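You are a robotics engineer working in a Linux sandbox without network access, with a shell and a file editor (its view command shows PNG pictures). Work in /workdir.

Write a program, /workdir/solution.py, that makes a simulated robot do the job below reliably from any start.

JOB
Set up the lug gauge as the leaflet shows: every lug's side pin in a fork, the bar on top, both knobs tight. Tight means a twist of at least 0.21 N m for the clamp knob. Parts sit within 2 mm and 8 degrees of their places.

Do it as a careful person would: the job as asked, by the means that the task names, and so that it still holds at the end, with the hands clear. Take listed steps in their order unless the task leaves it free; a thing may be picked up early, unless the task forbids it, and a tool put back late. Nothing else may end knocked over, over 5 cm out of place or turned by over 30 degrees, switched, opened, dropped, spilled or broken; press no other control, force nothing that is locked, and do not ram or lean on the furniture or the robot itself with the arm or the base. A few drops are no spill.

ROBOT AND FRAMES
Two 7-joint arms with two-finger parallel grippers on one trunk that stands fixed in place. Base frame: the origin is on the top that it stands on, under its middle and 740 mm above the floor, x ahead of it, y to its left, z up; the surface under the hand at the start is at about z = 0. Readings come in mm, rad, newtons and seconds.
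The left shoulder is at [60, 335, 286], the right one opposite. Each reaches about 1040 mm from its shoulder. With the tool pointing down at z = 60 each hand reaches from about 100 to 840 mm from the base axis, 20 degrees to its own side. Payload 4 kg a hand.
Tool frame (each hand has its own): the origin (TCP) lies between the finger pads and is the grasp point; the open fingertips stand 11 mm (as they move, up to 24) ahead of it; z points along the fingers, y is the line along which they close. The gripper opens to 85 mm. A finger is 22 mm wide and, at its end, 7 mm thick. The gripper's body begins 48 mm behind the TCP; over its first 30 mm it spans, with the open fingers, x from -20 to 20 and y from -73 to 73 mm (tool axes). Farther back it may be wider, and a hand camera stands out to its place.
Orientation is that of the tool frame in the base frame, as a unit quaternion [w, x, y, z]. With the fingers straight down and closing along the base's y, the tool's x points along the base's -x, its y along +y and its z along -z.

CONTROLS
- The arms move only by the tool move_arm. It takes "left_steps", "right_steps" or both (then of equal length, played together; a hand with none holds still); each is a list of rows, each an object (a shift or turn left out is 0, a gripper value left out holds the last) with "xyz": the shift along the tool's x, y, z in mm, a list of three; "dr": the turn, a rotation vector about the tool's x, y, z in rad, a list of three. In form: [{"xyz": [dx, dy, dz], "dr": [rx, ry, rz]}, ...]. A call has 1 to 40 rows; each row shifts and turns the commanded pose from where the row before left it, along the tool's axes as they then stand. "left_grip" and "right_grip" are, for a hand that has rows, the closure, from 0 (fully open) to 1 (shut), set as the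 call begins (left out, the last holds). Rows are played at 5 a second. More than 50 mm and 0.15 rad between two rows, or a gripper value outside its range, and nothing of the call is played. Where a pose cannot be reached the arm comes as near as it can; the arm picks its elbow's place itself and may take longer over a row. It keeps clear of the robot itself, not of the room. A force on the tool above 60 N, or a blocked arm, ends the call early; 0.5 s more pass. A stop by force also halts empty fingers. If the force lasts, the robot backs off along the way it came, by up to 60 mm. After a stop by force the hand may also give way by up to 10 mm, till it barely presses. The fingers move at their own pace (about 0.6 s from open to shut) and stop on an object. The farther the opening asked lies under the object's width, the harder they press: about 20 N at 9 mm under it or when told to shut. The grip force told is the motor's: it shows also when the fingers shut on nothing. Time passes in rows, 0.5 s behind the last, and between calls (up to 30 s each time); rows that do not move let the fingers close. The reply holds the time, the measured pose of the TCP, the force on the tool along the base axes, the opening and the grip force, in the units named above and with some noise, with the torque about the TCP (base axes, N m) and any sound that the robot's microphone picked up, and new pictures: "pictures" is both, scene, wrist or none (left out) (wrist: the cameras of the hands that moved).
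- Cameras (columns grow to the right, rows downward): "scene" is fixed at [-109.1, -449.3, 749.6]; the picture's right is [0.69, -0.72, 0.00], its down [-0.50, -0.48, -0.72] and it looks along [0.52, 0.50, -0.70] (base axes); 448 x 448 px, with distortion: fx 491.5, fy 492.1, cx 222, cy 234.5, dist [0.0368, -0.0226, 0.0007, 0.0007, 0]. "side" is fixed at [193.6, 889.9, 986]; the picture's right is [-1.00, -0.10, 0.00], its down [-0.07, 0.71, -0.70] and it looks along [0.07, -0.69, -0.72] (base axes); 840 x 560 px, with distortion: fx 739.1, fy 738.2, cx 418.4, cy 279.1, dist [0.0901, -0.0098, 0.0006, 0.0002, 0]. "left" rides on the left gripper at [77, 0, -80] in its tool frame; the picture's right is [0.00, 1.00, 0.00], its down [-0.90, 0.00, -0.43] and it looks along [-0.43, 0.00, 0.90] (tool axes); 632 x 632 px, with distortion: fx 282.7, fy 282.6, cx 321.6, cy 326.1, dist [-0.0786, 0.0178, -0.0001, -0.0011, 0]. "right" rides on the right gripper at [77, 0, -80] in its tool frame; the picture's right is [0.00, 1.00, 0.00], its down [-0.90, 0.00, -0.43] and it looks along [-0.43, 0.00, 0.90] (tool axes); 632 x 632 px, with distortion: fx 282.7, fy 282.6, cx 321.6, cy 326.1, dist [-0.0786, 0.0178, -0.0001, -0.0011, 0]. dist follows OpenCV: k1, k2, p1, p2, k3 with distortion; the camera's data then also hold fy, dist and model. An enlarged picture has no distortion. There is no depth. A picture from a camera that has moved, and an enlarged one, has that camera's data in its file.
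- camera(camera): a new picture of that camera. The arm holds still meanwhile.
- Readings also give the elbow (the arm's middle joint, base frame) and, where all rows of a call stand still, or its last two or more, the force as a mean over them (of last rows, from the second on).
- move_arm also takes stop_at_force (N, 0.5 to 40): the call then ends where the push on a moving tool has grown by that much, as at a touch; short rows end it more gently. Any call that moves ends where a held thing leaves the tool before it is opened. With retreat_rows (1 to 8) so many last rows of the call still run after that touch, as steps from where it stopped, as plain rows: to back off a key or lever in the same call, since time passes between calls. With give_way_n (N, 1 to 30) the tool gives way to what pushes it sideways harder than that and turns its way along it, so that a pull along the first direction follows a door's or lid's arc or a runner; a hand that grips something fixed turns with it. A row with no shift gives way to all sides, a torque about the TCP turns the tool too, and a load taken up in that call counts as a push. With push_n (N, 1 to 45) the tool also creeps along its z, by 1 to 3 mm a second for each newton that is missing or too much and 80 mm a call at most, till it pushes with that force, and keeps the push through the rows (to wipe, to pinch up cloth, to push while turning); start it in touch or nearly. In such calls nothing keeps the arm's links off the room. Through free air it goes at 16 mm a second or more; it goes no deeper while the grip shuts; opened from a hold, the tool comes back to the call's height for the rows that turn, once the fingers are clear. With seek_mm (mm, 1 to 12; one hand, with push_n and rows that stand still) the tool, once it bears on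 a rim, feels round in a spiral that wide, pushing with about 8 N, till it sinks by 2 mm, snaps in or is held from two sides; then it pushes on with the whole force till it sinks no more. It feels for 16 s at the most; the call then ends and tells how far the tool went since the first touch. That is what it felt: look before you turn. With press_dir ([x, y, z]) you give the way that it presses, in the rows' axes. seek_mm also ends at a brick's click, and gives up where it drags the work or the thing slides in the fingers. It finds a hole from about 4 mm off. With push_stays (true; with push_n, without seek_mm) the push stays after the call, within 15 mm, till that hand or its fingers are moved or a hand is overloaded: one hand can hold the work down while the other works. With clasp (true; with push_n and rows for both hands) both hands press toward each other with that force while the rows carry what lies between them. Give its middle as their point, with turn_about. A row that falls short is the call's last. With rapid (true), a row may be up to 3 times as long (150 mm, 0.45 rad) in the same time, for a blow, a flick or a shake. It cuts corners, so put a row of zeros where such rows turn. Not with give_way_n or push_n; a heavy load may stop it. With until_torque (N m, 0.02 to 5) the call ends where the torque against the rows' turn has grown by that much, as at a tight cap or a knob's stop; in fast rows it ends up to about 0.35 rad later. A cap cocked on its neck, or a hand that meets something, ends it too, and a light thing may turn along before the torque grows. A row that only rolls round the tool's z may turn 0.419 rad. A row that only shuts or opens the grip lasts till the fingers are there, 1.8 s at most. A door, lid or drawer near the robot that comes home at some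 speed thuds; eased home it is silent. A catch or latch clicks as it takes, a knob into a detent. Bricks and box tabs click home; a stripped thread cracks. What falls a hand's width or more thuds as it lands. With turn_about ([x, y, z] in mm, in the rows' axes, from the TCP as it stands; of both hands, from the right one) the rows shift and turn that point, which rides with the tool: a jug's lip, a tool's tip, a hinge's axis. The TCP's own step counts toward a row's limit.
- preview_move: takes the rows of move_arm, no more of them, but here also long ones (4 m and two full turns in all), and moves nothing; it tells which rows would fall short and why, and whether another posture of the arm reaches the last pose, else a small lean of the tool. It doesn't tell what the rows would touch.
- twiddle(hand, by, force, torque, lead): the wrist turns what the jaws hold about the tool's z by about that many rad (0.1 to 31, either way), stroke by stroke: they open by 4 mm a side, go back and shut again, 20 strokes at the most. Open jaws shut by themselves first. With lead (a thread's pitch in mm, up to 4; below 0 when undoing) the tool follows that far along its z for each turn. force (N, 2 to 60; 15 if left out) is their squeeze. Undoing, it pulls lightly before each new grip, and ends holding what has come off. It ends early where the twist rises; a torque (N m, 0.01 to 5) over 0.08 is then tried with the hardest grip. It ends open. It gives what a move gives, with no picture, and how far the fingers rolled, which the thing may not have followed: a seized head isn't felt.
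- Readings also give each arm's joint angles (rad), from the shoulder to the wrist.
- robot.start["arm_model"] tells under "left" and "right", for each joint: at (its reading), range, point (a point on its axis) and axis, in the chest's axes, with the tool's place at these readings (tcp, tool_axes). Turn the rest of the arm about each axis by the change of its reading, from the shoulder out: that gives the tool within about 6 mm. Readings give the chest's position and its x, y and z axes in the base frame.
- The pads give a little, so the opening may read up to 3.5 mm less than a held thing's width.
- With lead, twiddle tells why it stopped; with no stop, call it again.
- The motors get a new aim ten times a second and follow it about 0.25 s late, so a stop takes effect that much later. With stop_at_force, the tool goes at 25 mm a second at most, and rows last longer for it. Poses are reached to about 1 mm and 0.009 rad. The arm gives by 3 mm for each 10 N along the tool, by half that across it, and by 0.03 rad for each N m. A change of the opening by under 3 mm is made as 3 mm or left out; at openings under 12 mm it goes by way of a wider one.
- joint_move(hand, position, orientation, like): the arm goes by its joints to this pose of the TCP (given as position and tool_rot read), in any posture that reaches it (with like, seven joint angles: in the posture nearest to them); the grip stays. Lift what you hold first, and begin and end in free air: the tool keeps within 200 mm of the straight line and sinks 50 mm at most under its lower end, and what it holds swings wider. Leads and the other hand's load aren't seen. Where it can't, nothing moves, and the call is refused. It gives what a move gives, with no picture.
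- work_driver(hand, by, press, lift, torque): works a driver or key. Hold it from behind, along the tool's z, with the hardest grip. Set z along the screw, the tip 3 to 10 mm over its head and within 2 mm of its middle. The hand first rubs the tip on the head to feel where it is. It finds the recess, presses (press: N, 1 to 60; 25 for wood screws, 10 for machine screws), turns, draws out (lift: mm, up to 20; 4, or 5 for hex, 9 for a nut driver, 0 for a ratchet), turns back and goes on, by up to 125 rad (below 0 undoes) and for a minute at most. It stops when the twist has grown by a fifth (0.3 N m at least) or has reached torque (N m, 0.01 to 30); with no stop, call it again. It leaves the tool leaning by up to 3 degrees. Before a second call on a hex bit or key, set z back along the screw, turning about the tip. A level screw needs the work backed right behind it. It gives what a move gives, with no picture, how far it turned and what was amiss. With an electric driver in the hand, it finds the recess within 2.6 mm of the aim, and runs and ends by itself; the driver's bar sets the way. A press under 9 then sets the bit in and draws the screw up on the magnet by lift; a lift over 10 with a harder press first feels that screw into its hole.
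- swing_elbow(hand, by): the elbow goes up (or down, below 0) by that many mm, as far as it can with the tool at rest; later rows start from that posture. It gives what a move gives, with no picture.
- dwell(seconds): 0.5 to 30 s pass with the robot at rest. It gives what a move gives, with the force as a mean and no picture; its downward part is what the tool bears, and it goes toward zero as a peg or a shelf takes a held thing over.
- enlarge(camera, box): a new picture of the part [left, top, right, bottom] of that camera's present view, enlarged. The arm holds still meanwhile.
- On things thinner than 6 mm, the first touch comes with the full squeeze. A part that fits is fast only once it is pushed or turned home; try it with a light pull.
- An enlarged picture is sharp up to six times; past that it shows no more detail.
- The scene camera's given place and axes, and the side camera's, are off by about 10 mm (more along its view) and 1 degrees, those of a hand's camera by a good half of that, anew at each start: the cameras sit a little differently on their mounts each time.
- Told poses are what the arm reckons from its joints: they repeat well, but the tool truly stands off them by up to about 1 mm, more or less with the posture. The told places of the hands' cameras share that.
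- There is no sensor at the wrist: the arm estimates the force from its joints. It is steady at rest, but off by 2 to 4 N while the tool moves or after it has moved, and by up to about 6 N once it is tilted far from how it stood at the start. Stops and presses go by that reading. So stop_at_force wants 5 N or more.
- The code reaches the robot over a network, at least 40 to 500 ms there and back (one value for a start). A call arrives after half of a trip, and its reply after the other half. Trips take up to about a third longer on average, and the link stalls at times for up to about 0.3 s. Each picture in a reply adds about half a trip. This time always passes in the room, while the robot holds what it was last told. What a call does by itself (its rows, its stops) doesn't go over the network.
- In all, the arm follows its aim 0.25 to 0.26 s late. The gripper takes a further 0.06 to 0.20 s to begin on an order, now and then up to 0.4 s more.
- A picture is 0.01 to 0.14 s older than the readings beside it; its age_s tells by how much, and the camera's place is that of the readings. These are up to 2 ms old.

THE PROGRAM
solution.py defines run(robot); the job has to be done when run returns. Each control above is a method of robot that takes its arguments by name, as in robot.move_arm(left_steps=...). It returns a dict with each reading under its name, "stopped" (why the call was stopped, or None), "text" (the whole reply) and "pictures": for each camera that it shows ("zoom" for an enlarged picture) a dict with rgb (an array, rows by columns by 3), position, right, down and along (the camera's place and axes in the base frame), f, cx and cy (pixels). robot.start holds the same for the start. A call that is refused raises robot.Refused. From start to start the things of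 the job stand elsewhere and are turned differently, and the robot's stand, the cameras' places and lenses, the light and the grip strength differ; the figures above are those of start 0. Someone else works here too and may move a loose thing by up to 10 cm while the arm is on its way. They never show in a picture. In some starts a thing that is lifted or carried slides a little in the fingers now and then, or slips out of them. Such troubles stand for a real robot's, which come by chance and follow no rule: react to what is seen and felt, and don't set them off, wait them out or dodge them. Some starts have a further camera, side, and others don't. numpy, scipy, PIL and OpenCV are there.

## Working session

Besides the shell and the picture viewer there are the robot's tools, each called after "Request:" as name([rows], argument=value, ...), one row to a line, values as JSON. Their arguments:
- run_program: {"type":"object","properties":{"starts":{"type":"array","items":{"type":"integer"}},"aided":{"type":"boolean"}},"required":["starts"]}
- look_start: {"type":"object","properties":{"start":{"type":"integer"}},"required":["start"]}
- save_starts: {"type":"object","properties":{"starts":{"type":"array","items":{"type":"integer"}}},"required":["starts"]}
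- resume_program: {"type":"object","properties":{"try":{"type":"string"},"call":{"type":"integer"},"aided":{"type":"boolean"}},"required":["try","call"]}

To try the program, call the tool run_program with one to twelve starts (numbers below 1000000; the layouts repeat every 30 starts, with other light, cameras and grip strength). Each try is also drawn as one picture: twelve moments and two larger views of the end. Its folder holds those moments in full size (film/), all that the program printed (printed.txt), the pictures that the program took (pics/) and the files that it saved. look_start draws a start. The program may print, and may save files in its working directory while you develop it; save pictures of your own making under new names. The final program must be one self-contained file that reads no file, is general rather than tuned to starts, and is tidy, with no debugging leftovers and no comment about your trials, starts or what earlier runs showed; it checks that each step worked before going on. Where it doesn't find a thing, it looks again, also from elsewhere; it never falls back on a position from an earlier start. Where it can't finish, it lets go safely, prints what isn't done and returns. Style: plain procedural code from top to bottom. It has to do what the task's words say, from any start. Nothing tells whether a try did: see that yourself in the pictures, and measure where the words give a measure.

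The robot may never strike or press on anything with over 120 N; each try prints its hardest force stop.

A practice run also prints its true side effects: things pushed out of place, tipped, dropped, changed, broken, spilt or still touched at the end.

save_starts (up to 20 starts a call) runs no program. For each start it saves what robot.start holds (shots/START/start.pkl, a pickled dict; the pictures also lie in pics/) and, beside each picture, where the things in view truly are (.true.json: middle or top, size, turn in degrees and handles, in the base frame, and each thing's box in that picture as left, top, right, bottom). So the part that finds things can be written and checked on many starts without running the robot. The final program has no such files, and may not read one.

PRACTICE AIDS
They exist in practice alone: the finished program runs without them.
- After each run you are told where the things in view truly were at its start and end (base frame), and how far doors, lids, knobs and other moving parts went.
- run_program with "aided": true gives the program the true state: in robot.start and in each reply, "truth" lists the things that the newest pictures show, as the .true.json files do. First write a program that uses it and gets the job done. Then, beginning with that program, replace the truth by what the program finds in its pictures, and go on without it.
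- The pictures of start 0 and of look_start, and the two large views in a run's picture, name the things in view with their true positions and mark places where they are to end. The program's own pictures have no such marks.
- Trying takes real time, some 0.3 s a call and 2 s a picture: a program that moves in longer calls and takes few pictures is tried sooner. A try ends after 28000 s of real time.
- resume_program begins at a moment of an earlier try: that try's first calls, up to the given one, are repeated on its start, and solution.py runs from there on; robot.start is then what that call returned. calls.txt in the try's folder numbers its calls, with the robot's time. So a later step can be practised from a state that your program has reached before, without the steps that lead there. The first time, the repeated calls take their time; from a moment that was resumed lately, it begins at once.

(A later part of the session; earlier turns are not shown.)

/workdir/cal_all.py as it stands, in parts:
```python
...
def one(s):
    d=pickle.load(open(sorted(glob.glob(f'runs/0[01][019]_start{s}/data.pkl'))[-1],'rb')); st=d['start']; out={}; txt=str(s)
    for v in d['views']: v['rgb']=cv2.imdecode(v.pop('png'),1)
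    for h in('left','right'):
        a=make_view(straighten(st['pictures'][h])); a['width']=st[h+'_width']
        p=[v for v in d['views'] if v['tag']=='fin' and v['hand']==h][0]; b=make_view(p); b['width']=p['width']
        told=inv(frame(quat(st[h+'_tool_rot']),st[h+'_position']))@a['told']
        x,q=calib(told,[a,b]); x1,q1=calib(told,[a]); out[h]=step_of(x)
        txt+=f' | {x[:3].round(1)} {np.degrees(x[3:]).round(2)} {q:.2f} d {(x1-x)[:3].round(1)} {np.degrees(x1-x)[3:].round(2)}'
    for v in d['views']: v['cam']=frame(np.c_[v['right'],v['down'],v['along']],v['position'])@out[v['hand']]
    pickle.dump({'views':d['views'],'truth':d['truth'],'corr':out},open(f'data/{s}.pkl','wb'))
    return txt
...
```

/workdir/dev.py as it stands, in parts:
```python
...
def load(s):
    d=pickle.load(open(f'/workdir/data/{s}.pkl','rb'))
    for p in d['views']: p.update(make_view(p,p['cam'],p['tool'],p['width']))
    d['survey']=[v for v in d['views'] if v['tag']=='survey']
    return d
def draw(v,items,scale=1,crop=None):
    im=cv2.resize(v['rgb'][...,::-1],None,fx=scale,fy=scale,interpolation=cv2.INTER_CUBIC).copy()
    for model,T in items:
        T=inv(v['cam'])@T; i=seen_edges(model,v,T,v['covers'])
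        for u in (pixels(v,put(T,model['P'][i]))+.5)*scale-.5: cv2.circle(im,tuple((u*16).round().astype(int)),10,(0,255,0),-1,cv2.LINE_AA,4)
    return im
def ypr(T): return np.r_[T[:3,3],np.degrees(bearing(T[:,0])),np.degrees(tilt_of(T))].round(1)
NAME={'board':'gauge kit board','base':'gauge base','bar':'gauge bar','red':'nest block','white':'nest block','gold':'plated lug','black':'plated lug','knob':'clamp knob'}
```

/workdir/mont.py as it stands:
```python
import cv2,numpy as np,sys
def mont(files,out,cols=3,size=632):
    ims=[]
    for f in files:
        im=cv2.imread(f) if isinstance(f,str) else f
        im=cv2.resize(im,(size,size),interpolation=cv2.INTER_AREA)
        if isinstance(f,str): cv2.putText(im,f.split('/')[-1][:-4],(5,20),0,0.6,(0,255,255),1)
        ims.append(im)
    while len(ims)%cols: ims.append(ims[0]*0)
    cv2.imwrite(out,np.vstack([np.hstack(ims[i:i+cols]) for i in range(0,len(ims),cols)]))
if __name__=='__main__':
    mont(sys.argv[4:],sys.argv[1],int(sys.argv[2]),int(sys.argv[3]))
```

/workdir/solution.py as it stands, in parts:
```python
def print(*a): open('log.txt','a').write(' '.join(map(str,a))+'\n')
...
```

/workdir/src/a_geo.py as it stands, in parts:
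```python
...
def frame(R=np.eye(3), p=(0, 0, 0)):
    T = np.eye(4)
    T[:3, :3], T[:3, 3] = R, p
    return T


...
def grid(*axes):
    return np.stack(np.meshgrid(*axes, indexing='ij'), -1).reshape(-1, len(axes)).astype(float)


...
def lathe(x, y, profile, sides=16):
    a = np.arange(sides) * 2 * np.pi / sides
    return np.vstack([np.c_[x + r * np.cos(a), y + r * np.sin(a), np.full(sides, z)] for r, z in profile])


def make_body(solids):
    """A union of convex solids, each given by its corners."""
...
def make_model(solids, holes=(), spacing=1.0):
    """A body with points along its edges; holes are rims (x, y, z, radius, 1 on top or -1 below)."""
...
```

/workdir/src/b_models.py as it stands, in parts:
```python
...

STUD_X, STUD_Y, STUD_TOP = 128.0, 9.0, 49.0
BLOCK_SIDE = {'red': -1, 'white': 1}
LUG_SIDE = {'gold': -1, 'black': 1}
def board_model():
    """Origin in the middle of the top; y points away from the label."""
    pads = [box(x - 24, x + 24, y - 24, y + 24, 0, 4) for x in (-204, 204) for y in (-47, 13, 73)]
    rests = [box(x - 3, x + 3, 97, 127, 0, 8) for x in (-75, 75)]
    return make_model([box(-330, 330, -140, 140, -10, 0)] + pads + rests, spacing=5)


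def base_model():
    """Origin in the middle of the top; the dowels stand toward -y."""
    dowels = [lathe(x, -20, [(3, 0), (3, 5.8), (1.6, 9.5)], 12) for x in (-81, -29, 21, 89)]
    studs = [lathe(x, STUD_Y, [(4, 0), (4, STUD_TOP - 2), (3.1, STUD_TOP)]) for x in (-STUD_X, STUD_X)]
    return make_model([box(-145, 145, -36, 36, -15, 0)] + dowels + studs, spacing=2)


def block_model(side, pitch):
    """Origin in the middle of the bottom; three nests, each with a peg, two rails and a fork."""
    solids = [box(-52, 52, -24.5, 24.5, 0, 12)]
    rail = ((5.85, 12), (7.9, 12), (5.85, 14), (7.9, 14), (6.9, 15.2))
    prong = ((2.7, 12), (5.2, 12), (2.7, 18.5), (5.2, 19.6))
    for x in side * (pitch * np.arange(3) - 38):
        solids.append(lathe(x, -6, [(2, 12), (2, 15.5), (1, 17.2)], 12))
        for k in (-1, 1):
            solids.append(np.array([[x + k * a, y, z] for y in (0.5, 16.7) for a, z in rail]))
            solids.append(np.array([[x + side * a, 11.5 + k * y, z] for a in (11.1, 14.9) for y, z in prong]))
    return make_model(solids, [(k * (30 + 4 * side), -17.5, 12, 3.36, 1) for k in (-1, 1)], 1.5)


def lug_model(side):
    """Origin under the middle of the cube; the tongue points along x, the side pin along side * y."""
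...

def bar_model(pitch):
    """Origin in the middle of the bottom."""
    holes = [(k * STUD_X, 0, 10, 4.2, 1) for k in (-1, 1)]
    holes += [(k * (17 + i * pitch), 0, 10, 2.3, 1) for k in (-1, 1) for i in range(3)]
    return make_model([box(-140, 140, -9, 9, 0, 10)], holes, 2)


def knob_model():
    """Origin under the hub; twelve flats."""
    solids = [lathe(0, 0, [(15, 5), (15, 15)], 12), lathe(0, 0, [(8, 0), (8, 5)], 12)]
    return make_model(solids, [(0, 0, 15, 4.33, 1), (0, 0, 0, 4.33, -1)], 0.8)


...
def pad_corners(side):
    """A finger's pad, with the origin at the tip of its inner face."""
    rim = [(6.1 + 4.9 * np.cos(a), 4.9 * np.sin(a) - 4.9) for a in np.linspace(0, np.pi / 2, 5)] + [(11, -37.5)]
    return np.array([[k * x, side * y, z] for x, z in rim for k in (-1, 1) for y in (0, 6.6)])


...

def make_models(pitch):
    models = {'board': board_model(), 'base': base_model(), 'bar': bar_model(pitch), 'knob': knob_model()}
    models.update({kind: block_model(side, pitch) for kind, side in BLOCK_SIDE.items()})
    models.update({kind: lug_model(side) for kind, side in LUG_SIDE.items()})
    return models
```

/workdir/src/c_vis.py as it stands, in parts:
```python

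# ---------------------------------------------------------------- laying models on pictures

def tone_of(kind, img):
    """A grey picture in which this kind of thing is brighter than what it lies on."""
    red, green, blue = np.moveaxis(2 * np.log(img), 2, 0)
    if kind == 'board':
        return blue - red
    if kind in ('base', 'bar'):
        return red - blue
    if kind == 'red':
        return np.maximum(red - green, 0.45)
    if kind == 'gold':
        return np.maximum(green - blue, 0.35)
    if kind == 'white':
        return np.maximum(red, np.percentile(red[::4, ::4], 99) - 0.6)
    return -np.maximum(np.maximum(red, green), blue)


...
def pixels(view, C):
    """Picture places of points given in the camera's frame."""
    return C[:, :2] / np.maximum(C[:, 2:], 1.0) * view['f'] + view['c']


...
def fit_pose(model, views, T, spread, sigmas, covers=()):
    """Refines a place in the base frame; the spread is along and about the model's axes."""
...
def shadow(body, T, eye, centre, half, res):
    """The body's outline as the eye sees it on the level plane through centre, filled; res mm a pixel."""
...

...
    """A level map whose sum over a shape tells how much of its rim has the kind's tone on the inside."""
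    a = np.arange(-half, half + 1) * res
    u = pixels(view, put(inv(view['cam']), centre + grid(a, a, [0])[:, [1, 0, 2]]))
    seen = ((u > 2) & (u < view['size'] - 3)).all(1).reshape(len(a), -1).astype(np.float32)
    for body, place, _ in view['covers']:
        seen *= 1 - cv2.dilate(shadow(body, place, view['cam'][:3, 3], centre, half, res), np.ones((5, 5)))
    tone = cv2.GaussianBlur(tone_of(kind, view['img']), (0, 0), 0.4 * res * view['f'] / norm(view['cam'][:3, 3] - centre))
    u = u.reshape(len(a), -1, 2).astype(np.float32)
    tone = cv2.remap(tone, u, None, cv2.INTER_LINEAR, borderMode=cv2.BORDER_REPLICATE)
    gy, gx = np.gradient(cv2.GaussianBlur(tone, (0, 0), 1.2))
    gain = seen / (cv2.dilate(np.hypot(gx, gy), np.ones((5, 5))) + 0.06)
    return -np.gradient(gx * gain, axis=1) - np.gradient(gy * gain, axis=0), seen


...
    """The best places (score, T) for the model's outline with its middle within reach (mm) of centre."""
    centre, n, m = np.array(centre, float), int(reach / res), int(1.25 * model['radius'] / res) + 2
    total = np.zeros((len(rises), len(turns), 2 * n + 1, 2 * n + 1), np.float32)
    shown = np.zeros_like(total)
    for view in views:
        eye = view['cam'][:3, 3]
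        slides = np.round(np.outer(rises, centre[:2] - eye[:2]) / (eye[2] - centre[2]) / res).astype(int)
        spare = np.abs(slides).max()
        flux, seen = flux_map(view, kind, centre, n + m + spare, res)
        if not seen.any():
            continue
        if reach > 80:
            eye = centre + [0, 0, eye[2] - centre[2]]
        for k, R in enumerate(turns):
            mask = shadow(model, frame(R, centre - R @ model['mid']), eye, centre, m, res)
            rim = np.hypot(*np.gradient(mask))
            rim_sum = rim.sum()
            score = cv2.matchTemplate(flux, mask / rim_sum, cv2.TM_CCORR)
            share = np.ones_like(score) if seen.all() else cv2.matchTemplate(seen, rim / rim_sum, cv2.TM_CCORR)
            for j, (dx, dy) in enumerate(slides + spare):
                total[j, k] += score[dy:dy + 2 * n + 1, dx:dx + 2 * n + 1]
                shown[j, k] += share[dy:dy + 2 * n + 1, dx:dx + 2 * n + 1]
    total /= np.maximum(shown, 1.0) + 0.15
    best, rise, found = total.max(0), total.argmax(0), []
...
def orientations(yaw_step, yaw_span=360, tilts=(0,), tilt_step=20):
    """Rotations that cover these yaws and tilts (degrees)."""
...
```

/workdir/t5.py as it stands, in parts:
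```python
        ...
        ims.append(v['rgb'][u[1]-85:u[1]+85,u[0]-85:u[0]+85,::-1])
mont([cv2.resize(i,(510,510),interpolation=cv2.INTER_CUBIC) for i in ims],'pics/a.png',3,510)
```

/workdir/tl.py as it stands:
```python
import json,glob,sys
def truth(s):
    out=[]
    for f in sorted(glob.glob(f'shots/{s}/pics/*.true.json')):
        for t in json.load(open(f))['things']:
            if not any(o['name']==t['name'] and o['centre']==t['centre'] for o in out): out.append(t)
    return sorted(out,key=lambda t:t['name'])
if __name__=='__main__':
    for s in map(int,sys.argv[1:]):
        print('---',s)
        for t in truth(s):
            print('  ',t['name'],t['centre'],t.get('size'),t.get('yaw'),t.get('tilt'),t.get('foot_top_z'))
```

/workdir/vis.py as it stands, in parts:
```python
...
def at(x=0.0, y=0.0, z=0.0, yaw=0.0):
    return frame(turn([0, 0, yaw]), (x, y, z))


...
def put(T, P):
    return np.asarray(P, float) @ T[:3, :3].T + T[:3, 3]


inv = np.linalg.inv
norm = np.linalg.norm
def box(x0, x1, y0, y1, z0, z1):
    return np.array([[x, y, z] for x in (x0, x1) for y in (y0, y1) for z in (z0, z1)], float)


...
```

```bash
cd /workdir && python - <<'E'
s=open('src/b_models.py').read()
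s=s.replace("128.0, 9.0, 49.0","128.0, 9.0, 48.0")
s=s.replace("for x in (-204, 204) for y in (-47, 13, 73)","for x in (-200, 200) for y in (-49.2, 12.8, 74.8)").replace("box(-330, 330, -140, 140, -10, 0)","box(-329.3, 329.3, -139.3, 139.3, -10, 0)")
s=s.replace("[(3, 0), (3, 5.8), (1.6, 9.5)]","[(3, 0), (3, 5.2), (1.6, 8.9)]").replace("box(-145, 145, -36, 36, -15, 0)","box(-144.4, 144.4, -35.5, 35.5, -16, 0)")
s=s.replace("def block_model(side, pitch)","def block_model(side)").replace("((5.85, 12), (7.9, 12), (5.85, 14), (7.9, 14), (6.9, 15.2))","((5.8, 12), (8.65, 12), (5.8, 13.75), (6.87, 15.13), (8.65, 15.13))")
s=s.replace("((2.7, 12), (5.2, 12), (2.7, 18.5), (5.2, 19.6))","grid((2.72, 5.08), (12, 19.5))").replace("side * (pitch * np.arange(3) - 38)","side * NESTS").replace("(2, 15.5), (1, 17.2)","(2, 15.7), (1, 17.57)").replace("(0.5, 16.7)","(0.5, 16.55)").replace("12, 3.36, 1)","12, 3.32, 1)")
s=s.replace("2.23,","2.32,").replace("def bar_model(pitch)","def bar_model()").replace("(k * (17 + i * pitch), 0, 10, 2.3, 1) for k in (-1, 1) for i in range(3)","(k * (55 + x), 0, 10, 2.5, 1) for k in (-1, 1) for x in NESTS").replace("10, 4.2, 1)","10, 4.16, 1)")
s=s.replace("[(15, 5), (15, 15)]","[(14.9, 5), (14.9, 15)]").replace("4.33","4.36")
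s=s.replace("BLOCK_SIDE = ","NESTS = np.array([-38.0, -5.0, 28.0])\nBLOCK_SIDE = ",1)
a=s.index('def make_models')
s=s[:a]+'''MODELS = {'board': board_model(), 'base': base_model(), 'bar': bar_model(), 'knob': knob_model(),
          **{kind: block_model(side) for kind, side in BLOCK_SIDE.items()},
          **{kind: lug_model(side) for kind, side in LUG_SIDE.items()}}
PADS = {side: make_model([pad_corners(side)], spacing=0.5) for side in (-1, 1)}
'''
open('src/b_models.py','w').write(s)
E
python - <<'E'
from dev import *
d=load(0); v=d['views'][7]
print(list(v['position']),list(v['right']),v['f'],v['cx'],v['cy'],v['width'],v.get('age_s'),v['keys'])
st=pickle.load(open('shots/0/start.pkl','rb')); print({k:st[k] for k in st if k not in('pictures','text','arm_model','truth')})
from tl import truth
for s in range(30):
    d=pickle.load(open(f'data/{s}.pkl','rb')); T={t['name']:t for t in d['truth']}; B=T['gauge kit board']; W=inv(at(*B['centre'],np.radians(B['yaw'])))
    L=T['gauge leaflet']; P=np.array([put(W,t['centre']) for t in d['truth'] if t['name'] in('plated lug','clamp knob','nest block')])
    print(s,B['centre'][:2],B['yaw'],'leaf',put(W,L['centre'])[:2].round(),L['yaw'],'base',put(W,T['gauge base']['centre'])[:2].round(),T['gauge base']['yaw']-B['yaw'],'bar',put(W,T['gauge bar']['centre'])[:2].round(),'parts',P.min(0)[:2].round(),P.max(0)[:2].round())
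E
```

```text
[np.float64(222.0), np.float64(-291.7), np.float64(204.8)] [np.float64(-0.9414), np.float64(-0.3372), np.float64(0.0043)] 1621.9 859.4 611.8 85.2 0.091 ['stopped', 'text', '5.74 times; it has an f, cx and cy of its own', 'truth', 'pictures']
{'stopped': None, 'time_s': 0.0, 'left_position': [432.3, 155.6, 330.4], 'left_tool_rot': [-0.001, -0.001, 1.0, -0.001], 'left_wrist_force': [0.0, 0.0, 0.0], 'left_ft_torque': [0.0, 0.0, 0.0], 'left_width': 85.2, 'left_finger_force': 0.0, 'left_joint angles': [-0.073, 0.318, -0.703, 1.484, 0.204, 1.415, 2.503], 'left_elbow': [187.0, 346.1, 686.8], 'right_position': [479.8, -255.5, 287.2], 'right_tool_rot': [0.0, 0.0, 1.0, 0.0], 'right_wrist_force': [0.0, 0.0, 0.0], 'right_ft_torque': [0.0, 0.0, 0.0], 'right_width': 85.2, 'right_finger_force': 0.0, 'right_joint angles': [-0.567, 0.576, -1.225, 1.536, 0.545, 1.415, 2.45], 'right_elbow': [244.0, -458.0, 642.0], 'chest position': [0.0, -0.1, 285.9], 'chest axes': [[1.0, -0.0002, 0.0], [0.0002, 1.0, 0.0], [0.0, 0.0, 1.0]]}
0 [310.0, -20.0] -90.0 leaf [  0. 259.] -90.0 base [ 0. 25.] 0.0 bar [  0. 112.] parts [-346. -171.] [254. 119.]
1 [336.0, 5.0] -85.0 leaf [-18. 287.] -90.0 base [-1. 25.] 0.0 bar [ -1. 112.] parts [-272. -102.] [342. 129.]
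2 [360.0, 130.0] -90.0 leaf [ 97. 254.] -90.0 base [ 0. 25.] 0.0 bar [  0. 112.] parts [-316. -129.] [354. 114.]
3 [358.0, -2.0] -92.0 leaf [  9. 262.] -90.0 base [ 0. 25.] 0.0 bar [  0. 112.] parts [-346.  -83.] [270.  79.]
4 [295.0, -10.0] -92.0 leaf [  0. 275.] -90.0 base [-1. 25.] 0.0 bar [ -1. 112.] parts [-307. -138.] [312.  91.]
5 [359.0, 49.0] -90.0 leaf [ 52. 268.] -90.0 base [ 0. 25.] 0.0 bar [  1. 112.] parts [-299. -112.] [386. 129.]
6 [310.0, 30.0] -90.0 leaf [  0. 260.] -90.0 base [ 0. 25.] 0.0 bar [  0. 112.] parts [-266. -156.] [356. 127.]
7 [310.0, 130.0] -90.0 leaf [ 34. 262.] -90.0 base [ 0. 25.] 0.0 bar [  0. 112.] parts [-233. -127.] [370. 109.]
8 [300.0, 15.0] -92.0 leaf [-40. 276.] -90.0 base [ 0. 25.] 0.0 bar [  1. 111.] parts [-339. -141.] [314. 104.]
9 [360.0, 180.0] -90.0 leaf [  0. 260.] -90.0 base [ 0. 25.] 0.0 bar [  0. 112.] parts [-320. -108.] [340. 130.]
10 [362.0, -6.0] -90.0 leaf [ 29. 267.] -90.0 base [ 0. 25.] 0.0 bar [ -1. 112.] parts [-328. -109.] [320. 103.]
11 [360.0, -20.0] -90.0 leaf [ 17. 265.] -92.0 base [ 0. 25.] 0.0 bar [  0. 112.] parts [-224. -112.] [304. 130.]
12 [310.0, 30.0] -90.0 leaf [  0. 260.] -90.0 base [ 0. 25.] 0.0 bar [  0. 112.] parts [-301. -153.] [339. 114.]
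13 [304.0, 78.0] -91.0 leaf [ -7. 266.] -90.0 base [-0. 25.] 0.0 bar [ -1. 112.] parts [-329. -141.] [263. 134.]
14 [295.0, 140.0] -90.0 leaf [ 23. 276.] -89.0 base [ 0. 25.] 0.0 bar [  0. 112.] parts [-311. -116.] [372. 123.]
15 [360.0, -20.0] -90.0 leaf [  0. 260.] -90.0 base [ 0. 25.] 0.0 bar [  0. 112.] parts [-298. -154.] [314. 103.]
16 [306.0, 19.0] -90.0 leaf [-19. 267.] -92.0 base [ 0. 25.] 0.0 bar [  1. 112.] parts [-283. -146.] [255. 127.]
17 [360.0, -20.0] -90.0 leaf [ 65. 263.] -89.0 base [ 0. 25.] 0.0 bar [  0. 112.] parts [-316. -106.] [267. 127.]
18 [260.0, 80.0] -90.0 leaf [ 49. 272.] -90.0 base [ 0. 25.] 0.0 bar [  0. 112.] parts [-361. -148.] [319. 134.]
19 [312.0, 33.0] -89.0 leaf [  8. 258.] -90.0 base [ 0. 25.] 0.0 bar [  1. 112.] parts [-265. -130.] [247.  88.]
20 [310.0, -70.0] -90.0 leaf [  2. 261.] -91.0 base [ 0. 25.] 0.0 bar [  0. 112.] parts [-355. -139.] [276. 120.]
21 [310.0, 30.0] -90.0 leaf [  0. 260.] -90.0 base [ 0. 25.] 0.0 bar [  0. 112.] parts [-279. -143.] [324. 124.]
22 [260.0, 30.0] -90.0 leaf [ 12. 262.] -88.0 base [ 0. 25.] 0.0 bar [  0. 112.] parts [-277. -167.] [250. 126.]
23 [348.0, -5.0] -93.0 leaf [  1. 272.] -90.0 base [ 1. 25.] 0.0 bar [  0. 112.] parts [-312. -135.] [252. 112.]
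24 [310.0, 30.0] -90.0 leaf [ 31. 260.] -89.0 base [ 0. 25.] 0.0 bar [  0. 112.] parts [-252. -171.] [312. 122.]
25 [310.0, 30.0] -90.0 leaf [-18. 263.] -91.0 base [ 0. 25.] 0.0 bar [  0. 112.] parts [-300. -148.] [326. 128.]
26 [362.0, -8.0] -90.0 leaf [ 69. 259.] -89.0 base [ 0. 25.] 0.0 bar [  0. 112.] parts [-269. -112.] [315. 120.]
27 [357.0, -28.0] -91.0 leaf [-30. 265.] -89.0 base [ 1. 25.] 0.0 bar [  1. 112.] parts [-286. -160.] [317. 122.]
28 [313.0, 44.0] -90.0 leaf [ 39. 265.] -90.0 base [ 0. 25.] 0.0 bar [  0. 112.] parts [-258. -113.] [298. 126.]
29 [315.0, 38.0] -90.0 leaf [-14. 262.] -91.0 base [15. -2.] 177.0 bar [  0. 112.] parts [-254. -148.] [280. 120.]
```

```bash
cd /workdir && cat > src/d_find.py <<'E'


# ---------------------------------------------------------------- finding things

def middle(kind, T):
    return put(T, MODELS[kind]['mid'])


def shows(view, point):
    u = pixels(view, put(inv(view['cam']), [point]))[0]
    return (u > 0).all() and (u < view['size']).all()


def locate(kind, views, centre, reach=12, tilts=(0,), finest=0.15, covers=()):
    """The place of a thing whose middle is near centre, and the share of its edges that show there."""
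    model = MODELS[kind]
    small = model['radius'] < 30
    res = 1.0 if small else 2.0
    if kind == 'knob':
        turns = orientations(15, 30, tilts, 12)
    elif small:
        turns = orientations(15, 360, tilts, 18)
    else:
        turns = orientations(5 if kind in BLOCK_SIDE else 2, 180, tilts, 10)
    guesses = [T for _, T in search(model, kind, views, centre, reach, res, turns, np.arange(-12, 13, 2 * res),
                                    1 + 2 * len(tilts), (3 * res, 0.3 if small else 0.1))]
    if kind in ('red', 'white', 'base'):
        guesses += [T @ at(yaw=np.pi) for T in guesses]
    spread = [3, 3, 3, 0.3, 0.3, 0.3]
    fits = [fit_pose(model, views, T, spread, [res, 0.6 * res, max(finest, 0.4)], covers) for T in guesses]
    T = max(fits, key=lambda f: f[1])[0]
    return fit_pose(model, views, T, spread, [max(finest, s) for s in (0.4, 0.25, 0.15)], covers)


def sight(kind, views, centre, reach, count):
    """Likely places (share of edges, T) of a kind of thing anywhere within reach of centre, best first."""
    model, found = MODELS[kind], []
    small = model['radius'] < 30
    turns = orientations(360 if kind == 'knob' else 30) if small else orientations(10 if kind in BLOCK_SIDE else 2, 180)
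    for score, T in search(model, kind, views, centre, reach, 2 if small else 3, turns, [0], count,
                           (min(0.8 * model['radius'], 25), np.pi)):
        seeing = [v for v in views if shows(v, middle(kind, T))]
        if score > 0.12 and seeing:
            T, share = locate(kind, seeing, middle(kind, T), 8, (0, 15) if kind in BLOCK_SIDE else (0,), 0.5)
            found.append((share, T))
    found.sort(key=lambda f: -f[0])
    return [(share, T) for k, (share, T) in enumerate(found)
            if all(norm(middle(kind, T) - middle(kind, other)) > 12 for _, other in found[:k])]
E
cat > t7.py <<'E'
from dev import *
def one(s):
    d=load(s); txt=f'{s:2d}'; b=pickle.load(open(f'data/b{s}.pkl','rb'))
    for v in d['views']: v['cam']=v['cam']@b['cams'][v['hand']]
    P=pickle.load(open(f'data/pose{s}.pkl','rb'))
    for kind,n in (('red',2),('white',10),('gold',10),('black',14),('knob',14)):
        t=time.time()
        F=sight(kind,d['survey'],(320,90,17),520,n)
        tr=[np.array(p[3]['centre']) for p in P if p[0]==kind]
        hit=[min(norm(middle(kind,T)-c) for c in tr)<8 for _,T in F]
        txt+=f' {kind}:'+''.join('X' if h else '.' for h in hit).rstrip('.')+f' {min([f[0] for f,h in zip(F,hit) if h]+[9]):.2f}/{max([f[0] for f,h in zip(F,hit) if not h]+[0]):.2f}'
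        if s==0: txt+=f'({time.time()-t:.1f}s)'
    return txt
for t in Pool(2).imap(one,range(0,30)): print(t,flush=True)
E
time python t7.py
```

```text
 0 red:X 0.58/0.35(3.8s) white:X 0.43/0.37(11.1s) gold:XXX 0.53/0.00(1.5s) black:XXX 0.66/0.35(1.6s) knob:XX 0.62/0.33(0.7s)
 1 red:X 0.58/0.34 white:X 0.49/0.35 gold:XXX 0.56/0.31 black:XXX 0.58/0.39 knob:XX 0.58/0.31
 2 red:X 0.56/0.34 white:X 0.39/0.39 gold:XXX 0.55/0.36 black:XXX 0.56/0.42 knob:XX 0.58/0.39
 3 red:X 0.52/0.29 white:X 0.48/0.33 gold:XXX 0.53/0.35 black:XXX 0.56/0.36 knob:XX 0.48/0.36
 4 red:X 0.57/0.30 white:X 0.61/0.40 gold:XXX 0.52/0.34 black:XXX 0.61/0.38 knob:X 0.57/0.46
 5 red:X 0.55/0.30 white:X 0.51/0.39 gold:XXX 0.55/0.40 black:XXX 0.58/0.40 knob:X 0.58/0.56
 6 red:X 0.57/0.41 white:X 0.56/0.44 gold:XXX 0.51/0.31 black:XXX 0.51/0.39 knob:X 0.55/0.50
 7 red:X 0.59/0.36 white:X 0.37/0.37 gold:XXX 0.59/0.31 black:XX.X 0.48/0.49 knob:XX 0.49/0.45
 8 red:X 0.59/0.36 white:X 0.37/0.34 gold:XXX 0.42/0.31 black:XXX 0.56/0.41 knob:XX 0.53/0.40
 9 red:X 0.53/0.30 white:X 0.55/0.29 gold:XXX 0.45/0.37 black:XXX 0.43/0.40 knob:XX 0.52/0.32
10 red:X 0.60/0.36 white:X 0.61/0.36 gold:XXX 0.55/0.00 black:XXX 0.57/0.45 knob:.XX 0.58/0.69
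11 red:X 0.56/0.33 white:X 0.44/0.32 gold:XXX 0.51/0.29 black:XXX 0.47/0.38 knob:XX 0.53/0.45
12 red:X 0.59/0.36 white:.X 0.33/0.34 gold:XXX 0.56/0.32 black:XXX 0.55/0.54 knob:X 0.61/0.45
13 red:X 0.58/0.34 white:X 0.56/0.34 gold:XXX 0.60/0.36 black:XXX 0.55/0.42 knob:XX 0.64/0.35
14 red:X 0.56/0.29 white:X 0.58/0.35 gold:XXX 0.53/0.33 black:XXX 0.46/0.38 knob:XX 0.59/0.37
15 red:X 0.55/0.36 white:X 0.46/0.33 gold:XXX 0.45/0.00 black:XXX 0.43/0.39 knob:.X 0.58/0.61
16 red:X 0.46/0.27 white:X 0.45/0.29 gold:XXX 0.42/0.33 black:XX.X 0.43/0.48 knob:X.X 0.43/0.43
17 red:X 0.55/0.34 white:X 0.56/0.37 gold:XXX 0.57/0.00 black:XXX 0.47/0.42 knob:.X 0.63/0.66
18 red:X 0.63/0.38 white:X 0.59/0.47 gold:XXX 0.55/0.36 black:XXX 0.54/0.40 knob:XX 0.62/0.36
19 red:X 0.52/0.29 white:X 0.39/0.33 gold:XXX 0.52/0.38 black:XXX 0.46/0.35 knob:XX 0.46/0.36
20 red:X 0.61/0.39 white:X 0.37/0.35 gold:XXX 0.57/0.32 black:XX 0.55/0.44 knob:XX 0.57/0.41
21 red:X 0.58/0.34 white:X 0.58/0.28 gold:XXX 0.57/0.34 black:XX..X 0.39/0.42 knob:XX 0.63/0.36
22 red:X 0.56/0.27 white:X 0.43/0.37 gold:XXX 0.42/0.31 black:XXX 0.47/0.39 knob:XX 0.57/0.37
23 red:X 0.52/0.31 white:X 0.53/0.32 gold:XXX 0.54/0.34 black:XXX 0.47/0.41 knob:XX 0.57/0.38
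24 red:X 0.54/0.34 white: 9.00/0.35 gold:XX 0.52/0.37 black:XXX 0.53/0.37 knob:XX 0.53/0.35
25 red:X 0.58/0.33 white:X 0.37/0.27 gold:XXX 0.37/0.33 black:XXX 0.51/0.43 knob:.X 0.55/0.68
26 red:X 0.50/0.33 white:X 0.44/0.31 gold:XXX 0.47/0.39 black:XXX 0.58/0.50 knob:.X 0.45/0.66
27 red:X 0.46/0.30 white:X 0.56/0.32 gold:XXX 0.38/0.30 black:XXX 0.56/0.41 knob:XX 0.42/0.37
28 red:X 0.56/0.28 white:X 0.54/0.35 gold:XXX 0.55/0.39 black:XXX 0.48/0.44 knob:XX 0.55/0.35
29 red:X 0.48/0.29 white: 9.00/0.36 gold:XXX 0.45/0.39 black:XXX 0.49/0.34 knob:XX 0.49/0.39
real	4m33.835s
user	8m59.484s
sys	0m3.383s
```

```bash
cd /workdir && cat > t8.py <<'E'
from dev import *
ims=[]
for s,kind,n in ((4,'knob',14),(5,'knob',14),(6,'knob',14),(10,'knob',14),(12,'knob',14),(17,'knob',14),(25,'knob',14),(20,'black',14),(24,'gold',10),(24,'white',10),(29,'white',10)):
    d=load(s); b=pickle.load(open(f'data/b{s}.pkl','rb'))
    for v in d['views']: v['cam']=v['cam']@b['cams'][v['hand']]
    P=pickle.load(open(f'data/pose{s}.pkl','rb'))
    F=sight(kind,d['survey'],(320,90,17),520,n)
    for p in P:
        c=np.array(p[3]['centre'])
        if p[0]!=kind or min(norm(middle(kind,T)-c) for _,T in F)<8: continue
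        q,T=min(F,key=lambda f:norm(middle(kind,f[1])-c)); V=[v for v in d['survey'] if shows(v,c)]
        print(s,kind,c,'tilt',p[3]['tilt'],'views',len(V),'nearest',round(q,2),middle(kind,T)-c,ypr(T)[3:])
        for v in V[:2]:
            u=pixels(v,put(inv(v['cam']),[c]))[0].astype(int)+80; r=70 if kind=='white' else 40
            im=np.pad(draw(v,[(MODELS[kind],T)],3),((240,240),(240,240),(0,0)))[3*(u[1]-r):3*(u[1]+r),3*(u[0]-r):3*(u[0]+r)].copy(); cv2.putText(im,str(s),(5,25),0,.8,(0,255,255),2); ims.append(im)
mont(ims,'pics/a.png',7,220)
E
python t8.py
```

```text
4 knob [ 305. -323.   18.] tilt 0 views 1 nearest 0.46 [ 4.38  5.91 -4.48] [ 1.2 14.6]
5 knob [ 399. -337.    8.] tilt 0 views 1 nearest 0.56 [0.65 3.03 7.55] [ 1.1 10.4]
6 knob [ 352. -326.    8.] tilt 0 views 1 nearest 0.5 [ 1.3   3.72 10.9 ] [7.4 9.1]
12 knob [ 370. -309.   12.] tilt 44 views 1 nearest 0.43 [ 2.21  3.16 12.39] [-0.5  8.7]
17 knob [ 410. -287.   18.] tilt 0 views 1 nearest 0.66 [ 1.14 -2.28 -8.31] [20.8  4.9]
25 knob [ 407. -296.   18.] tilt 0 views 1 nearest 0.68 [ 1.21 -0.92 -8.4 ] [2.1 6.5]
20 black [ 362. -269.   24.] tilt 28 views 2 nearest 0.44 [5.54 5.31 6.68] [-21.1   7.1]
24 gold [259. 188.  18.] tilt 0 views 3 nearest 0.31 [ -2.31 -14.1   -2.8 ] [-111.6    4.6]
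24 white [196. -39.  20.] tilt 0 views 3 nearest 0.34 [  98.85 -132.04   -2.42] [178.4  20.2]
29 white [232. -36.  20.] tilt 0 views 3 nearest 0.36 [-8.21 -0.18 -3.61] [-89.7  13.1]
```

View /workdir/pics/a.png

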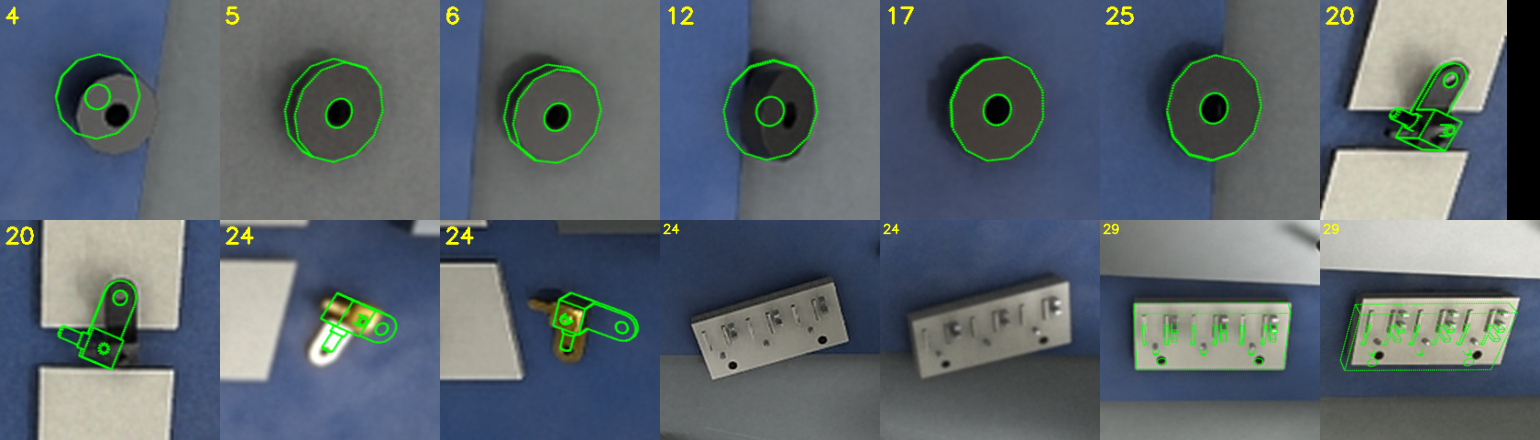

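```bash
cd /workdir && python - <<'E'
s=open('src/c_vis.py').read()
s=s.replace("        return np.maximum(red, np.percentile(red[::4, ::4], 99) - 0.6)\n","        return red\n")
s=s.replace("def flux_map(view, kind, centre, half, res):","def flux_map(view, kind, centre, half, res, covers):").replace("for body, place, _ in view['covers']:\n        seen","for body, place, _ in view['covers'] + list(covers):\n        seen")
s=s.replace("def search(model, kind, views, centre, reach, res, turns, rises, count, apart):","def search(kind, views, centre, reach, res, turns, rises, count, apart, covers=()):")
s=s.replace("    centre, n, m = np.array(centre, float)","    model = MODELS[kind]\n    centre, n, m = np.array(centre, float)")
s=s.replace("n + m + spare, res)","n + m + spare, res, covers)")
s=s.replace("""            mask = shadow(model, frame(R, centre - R @ model['mid']), eye, centre, m, res)
""","""            T = frame(R, centre - R @ model['mid'])
            mask = shadow(model, T, eye, centre, m, res)
            if kind == 'knob':
                mask += 2 * shadow(KNOB_HOLE, T @ at(z=15 * (R[:, 2] @ (eye - centre) > 0)), eye, centre, m, res)
""")
open('src/c_vis.py','w').write(s)
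s=open('src/b_models.py').read()
s+="KNOB_HOLE = make_body([lathe(0, 0, [(4.1, -0.1), (4.1, 0.1)])])\nBOARD_PADS = make_body(MODELS['board']['solids'][1:7])\n"
open('src/b_models.py','w').write(s)
s=open('src/d_find.py').read()
s=s.replace("search(model, kind, views","search(kind, views").replace("def sight(kind, views, centre, reach, count):","def sight(kind, views, centre, reach, count, covers=()):").replace("25), np.pi)):","25), np.pi), covers):")
open('src/d_find.py','w').write(s)
s=open('t7.py').read()
s=s.replace("520,n)","520,n,[(BOARD_PADS,b['fixed']['board'][1],0),(MODELS['base'],b['fixed']['base'][1],0)] if kind=='white' else [])").replace("('white',10)","('white',4)").replace("('red',2)","('red',1)").replace("<8 for","<15 for").replace("('gold',10),('black',14),","")
open('t7.py','w').write(s)
E
time python t7.py
```

```text
 0 red:X 0.58/0.00(2.2s) white:X 0.58/0.37(6.1s) knob:XXX 0.57/0.38(0.8s)
 1 red:X 0.58/0.00 white:X 0.49/0.37 knob:XX.X 0.32/0.34
 2 red:X 0.56/0.00 white:X 0.58/0.39 knob:XX 0.58/0.37
 3 red:X 0.52/0.00 white:X 0.48/0.35 knob:XXX 0.32/0.28
 4 red:X 0.57/0.00 white:X 0.61/0.40 knob:.X....X 0.27/0.69
 5 red:X 0.55/0.00 white:X 0.51/0.39 knob:XX 0.55/0.29
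 6 red:X 0.57/0.00 white:X 0.56/0.44 knob:XX.X 0.37/0.52
 7 red:X 0.59/0.00 white:X 0.51/0.41 knob:XX 0.49/0.35
 8 red:X 0.59/0.00 white:.X 0.38/0.43 knob:XX 0.52/0.30
 9 red:X 0.53/0.00 white:X 0.55/0.38 knob:XX 0.52/0.32
10 red:X 0.60/0.00 white:X 0.61/0.41 knob:XXX 0.58/0.32
11 red:X 0.56/0.00 white:X 0.44/0.41 knob:XXX 0.52/0.37
12 red:X 0.59/0.00 white:X 0.58/0.34 knob:XXX 0.40/0.33
13 red:X 0.58/0.00 white:X 0.63/0.40 knob:XX 0.64/0.33
14 red:X 0.56/0.00 white:X 0.58/0.40 knob:XX 0.59/0.38
15 red:X 0.55/0.00 white:X 0.51/0.37 knob:XX 0.59/0.29
16 red:X 0.46/0.00 white:X 0.45/0.33 knob:XX 0.43/0.32
17 red:X 0.55/0.00 white:X 0.56/0.37 knob:XX 0.62/0.31
18 red:X 0.63/0.00 white:X 0.59/0.51 knob:XX 0.62/0.35
19 red:X 0.52/0.00 white:X 0.47/0.39 knob:XX 0.46/0.36
20 red:X 0.61/0.00 white:X 0.55/0.46 knob:XX....X 0.29/0.42
21 red:X 0.58/0.00 white:X 0.58/0.28 knob:XX 0.63/0.31
22 red:X 0.56/0.00 white:X 0.43/0.32 knob:XX 0.57/0.29
23 red:X 0.52/0.00 white:X 0.53/0.34 knob:XX 0.57/0.28
24 red:X 0.54/0.00 white:X 0.58/0.35 knob:XX..X 0.31/0.34
25 red:X 0.58/0.00 white:X 0.37/0.28 knob:XXX 0.55/0.37
26 red:X 0.50/0.00 white:X 0.44/0.31 knob:XXX 0.38/0.38
27 red:X 0.46/0.00 white:X 0.56/0.30 knob:XX 0.43/0.37
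28 red:X 0.56/0.00 white:X 0.54/0.35 knob:XXX 0.32/0.28
29 red:X 0.48/0.00 white:X 0.47/0.33 knob:XX 0.49/0.39
real	2m5.894s
user	4m5.806s
sys	0m2.146s
```

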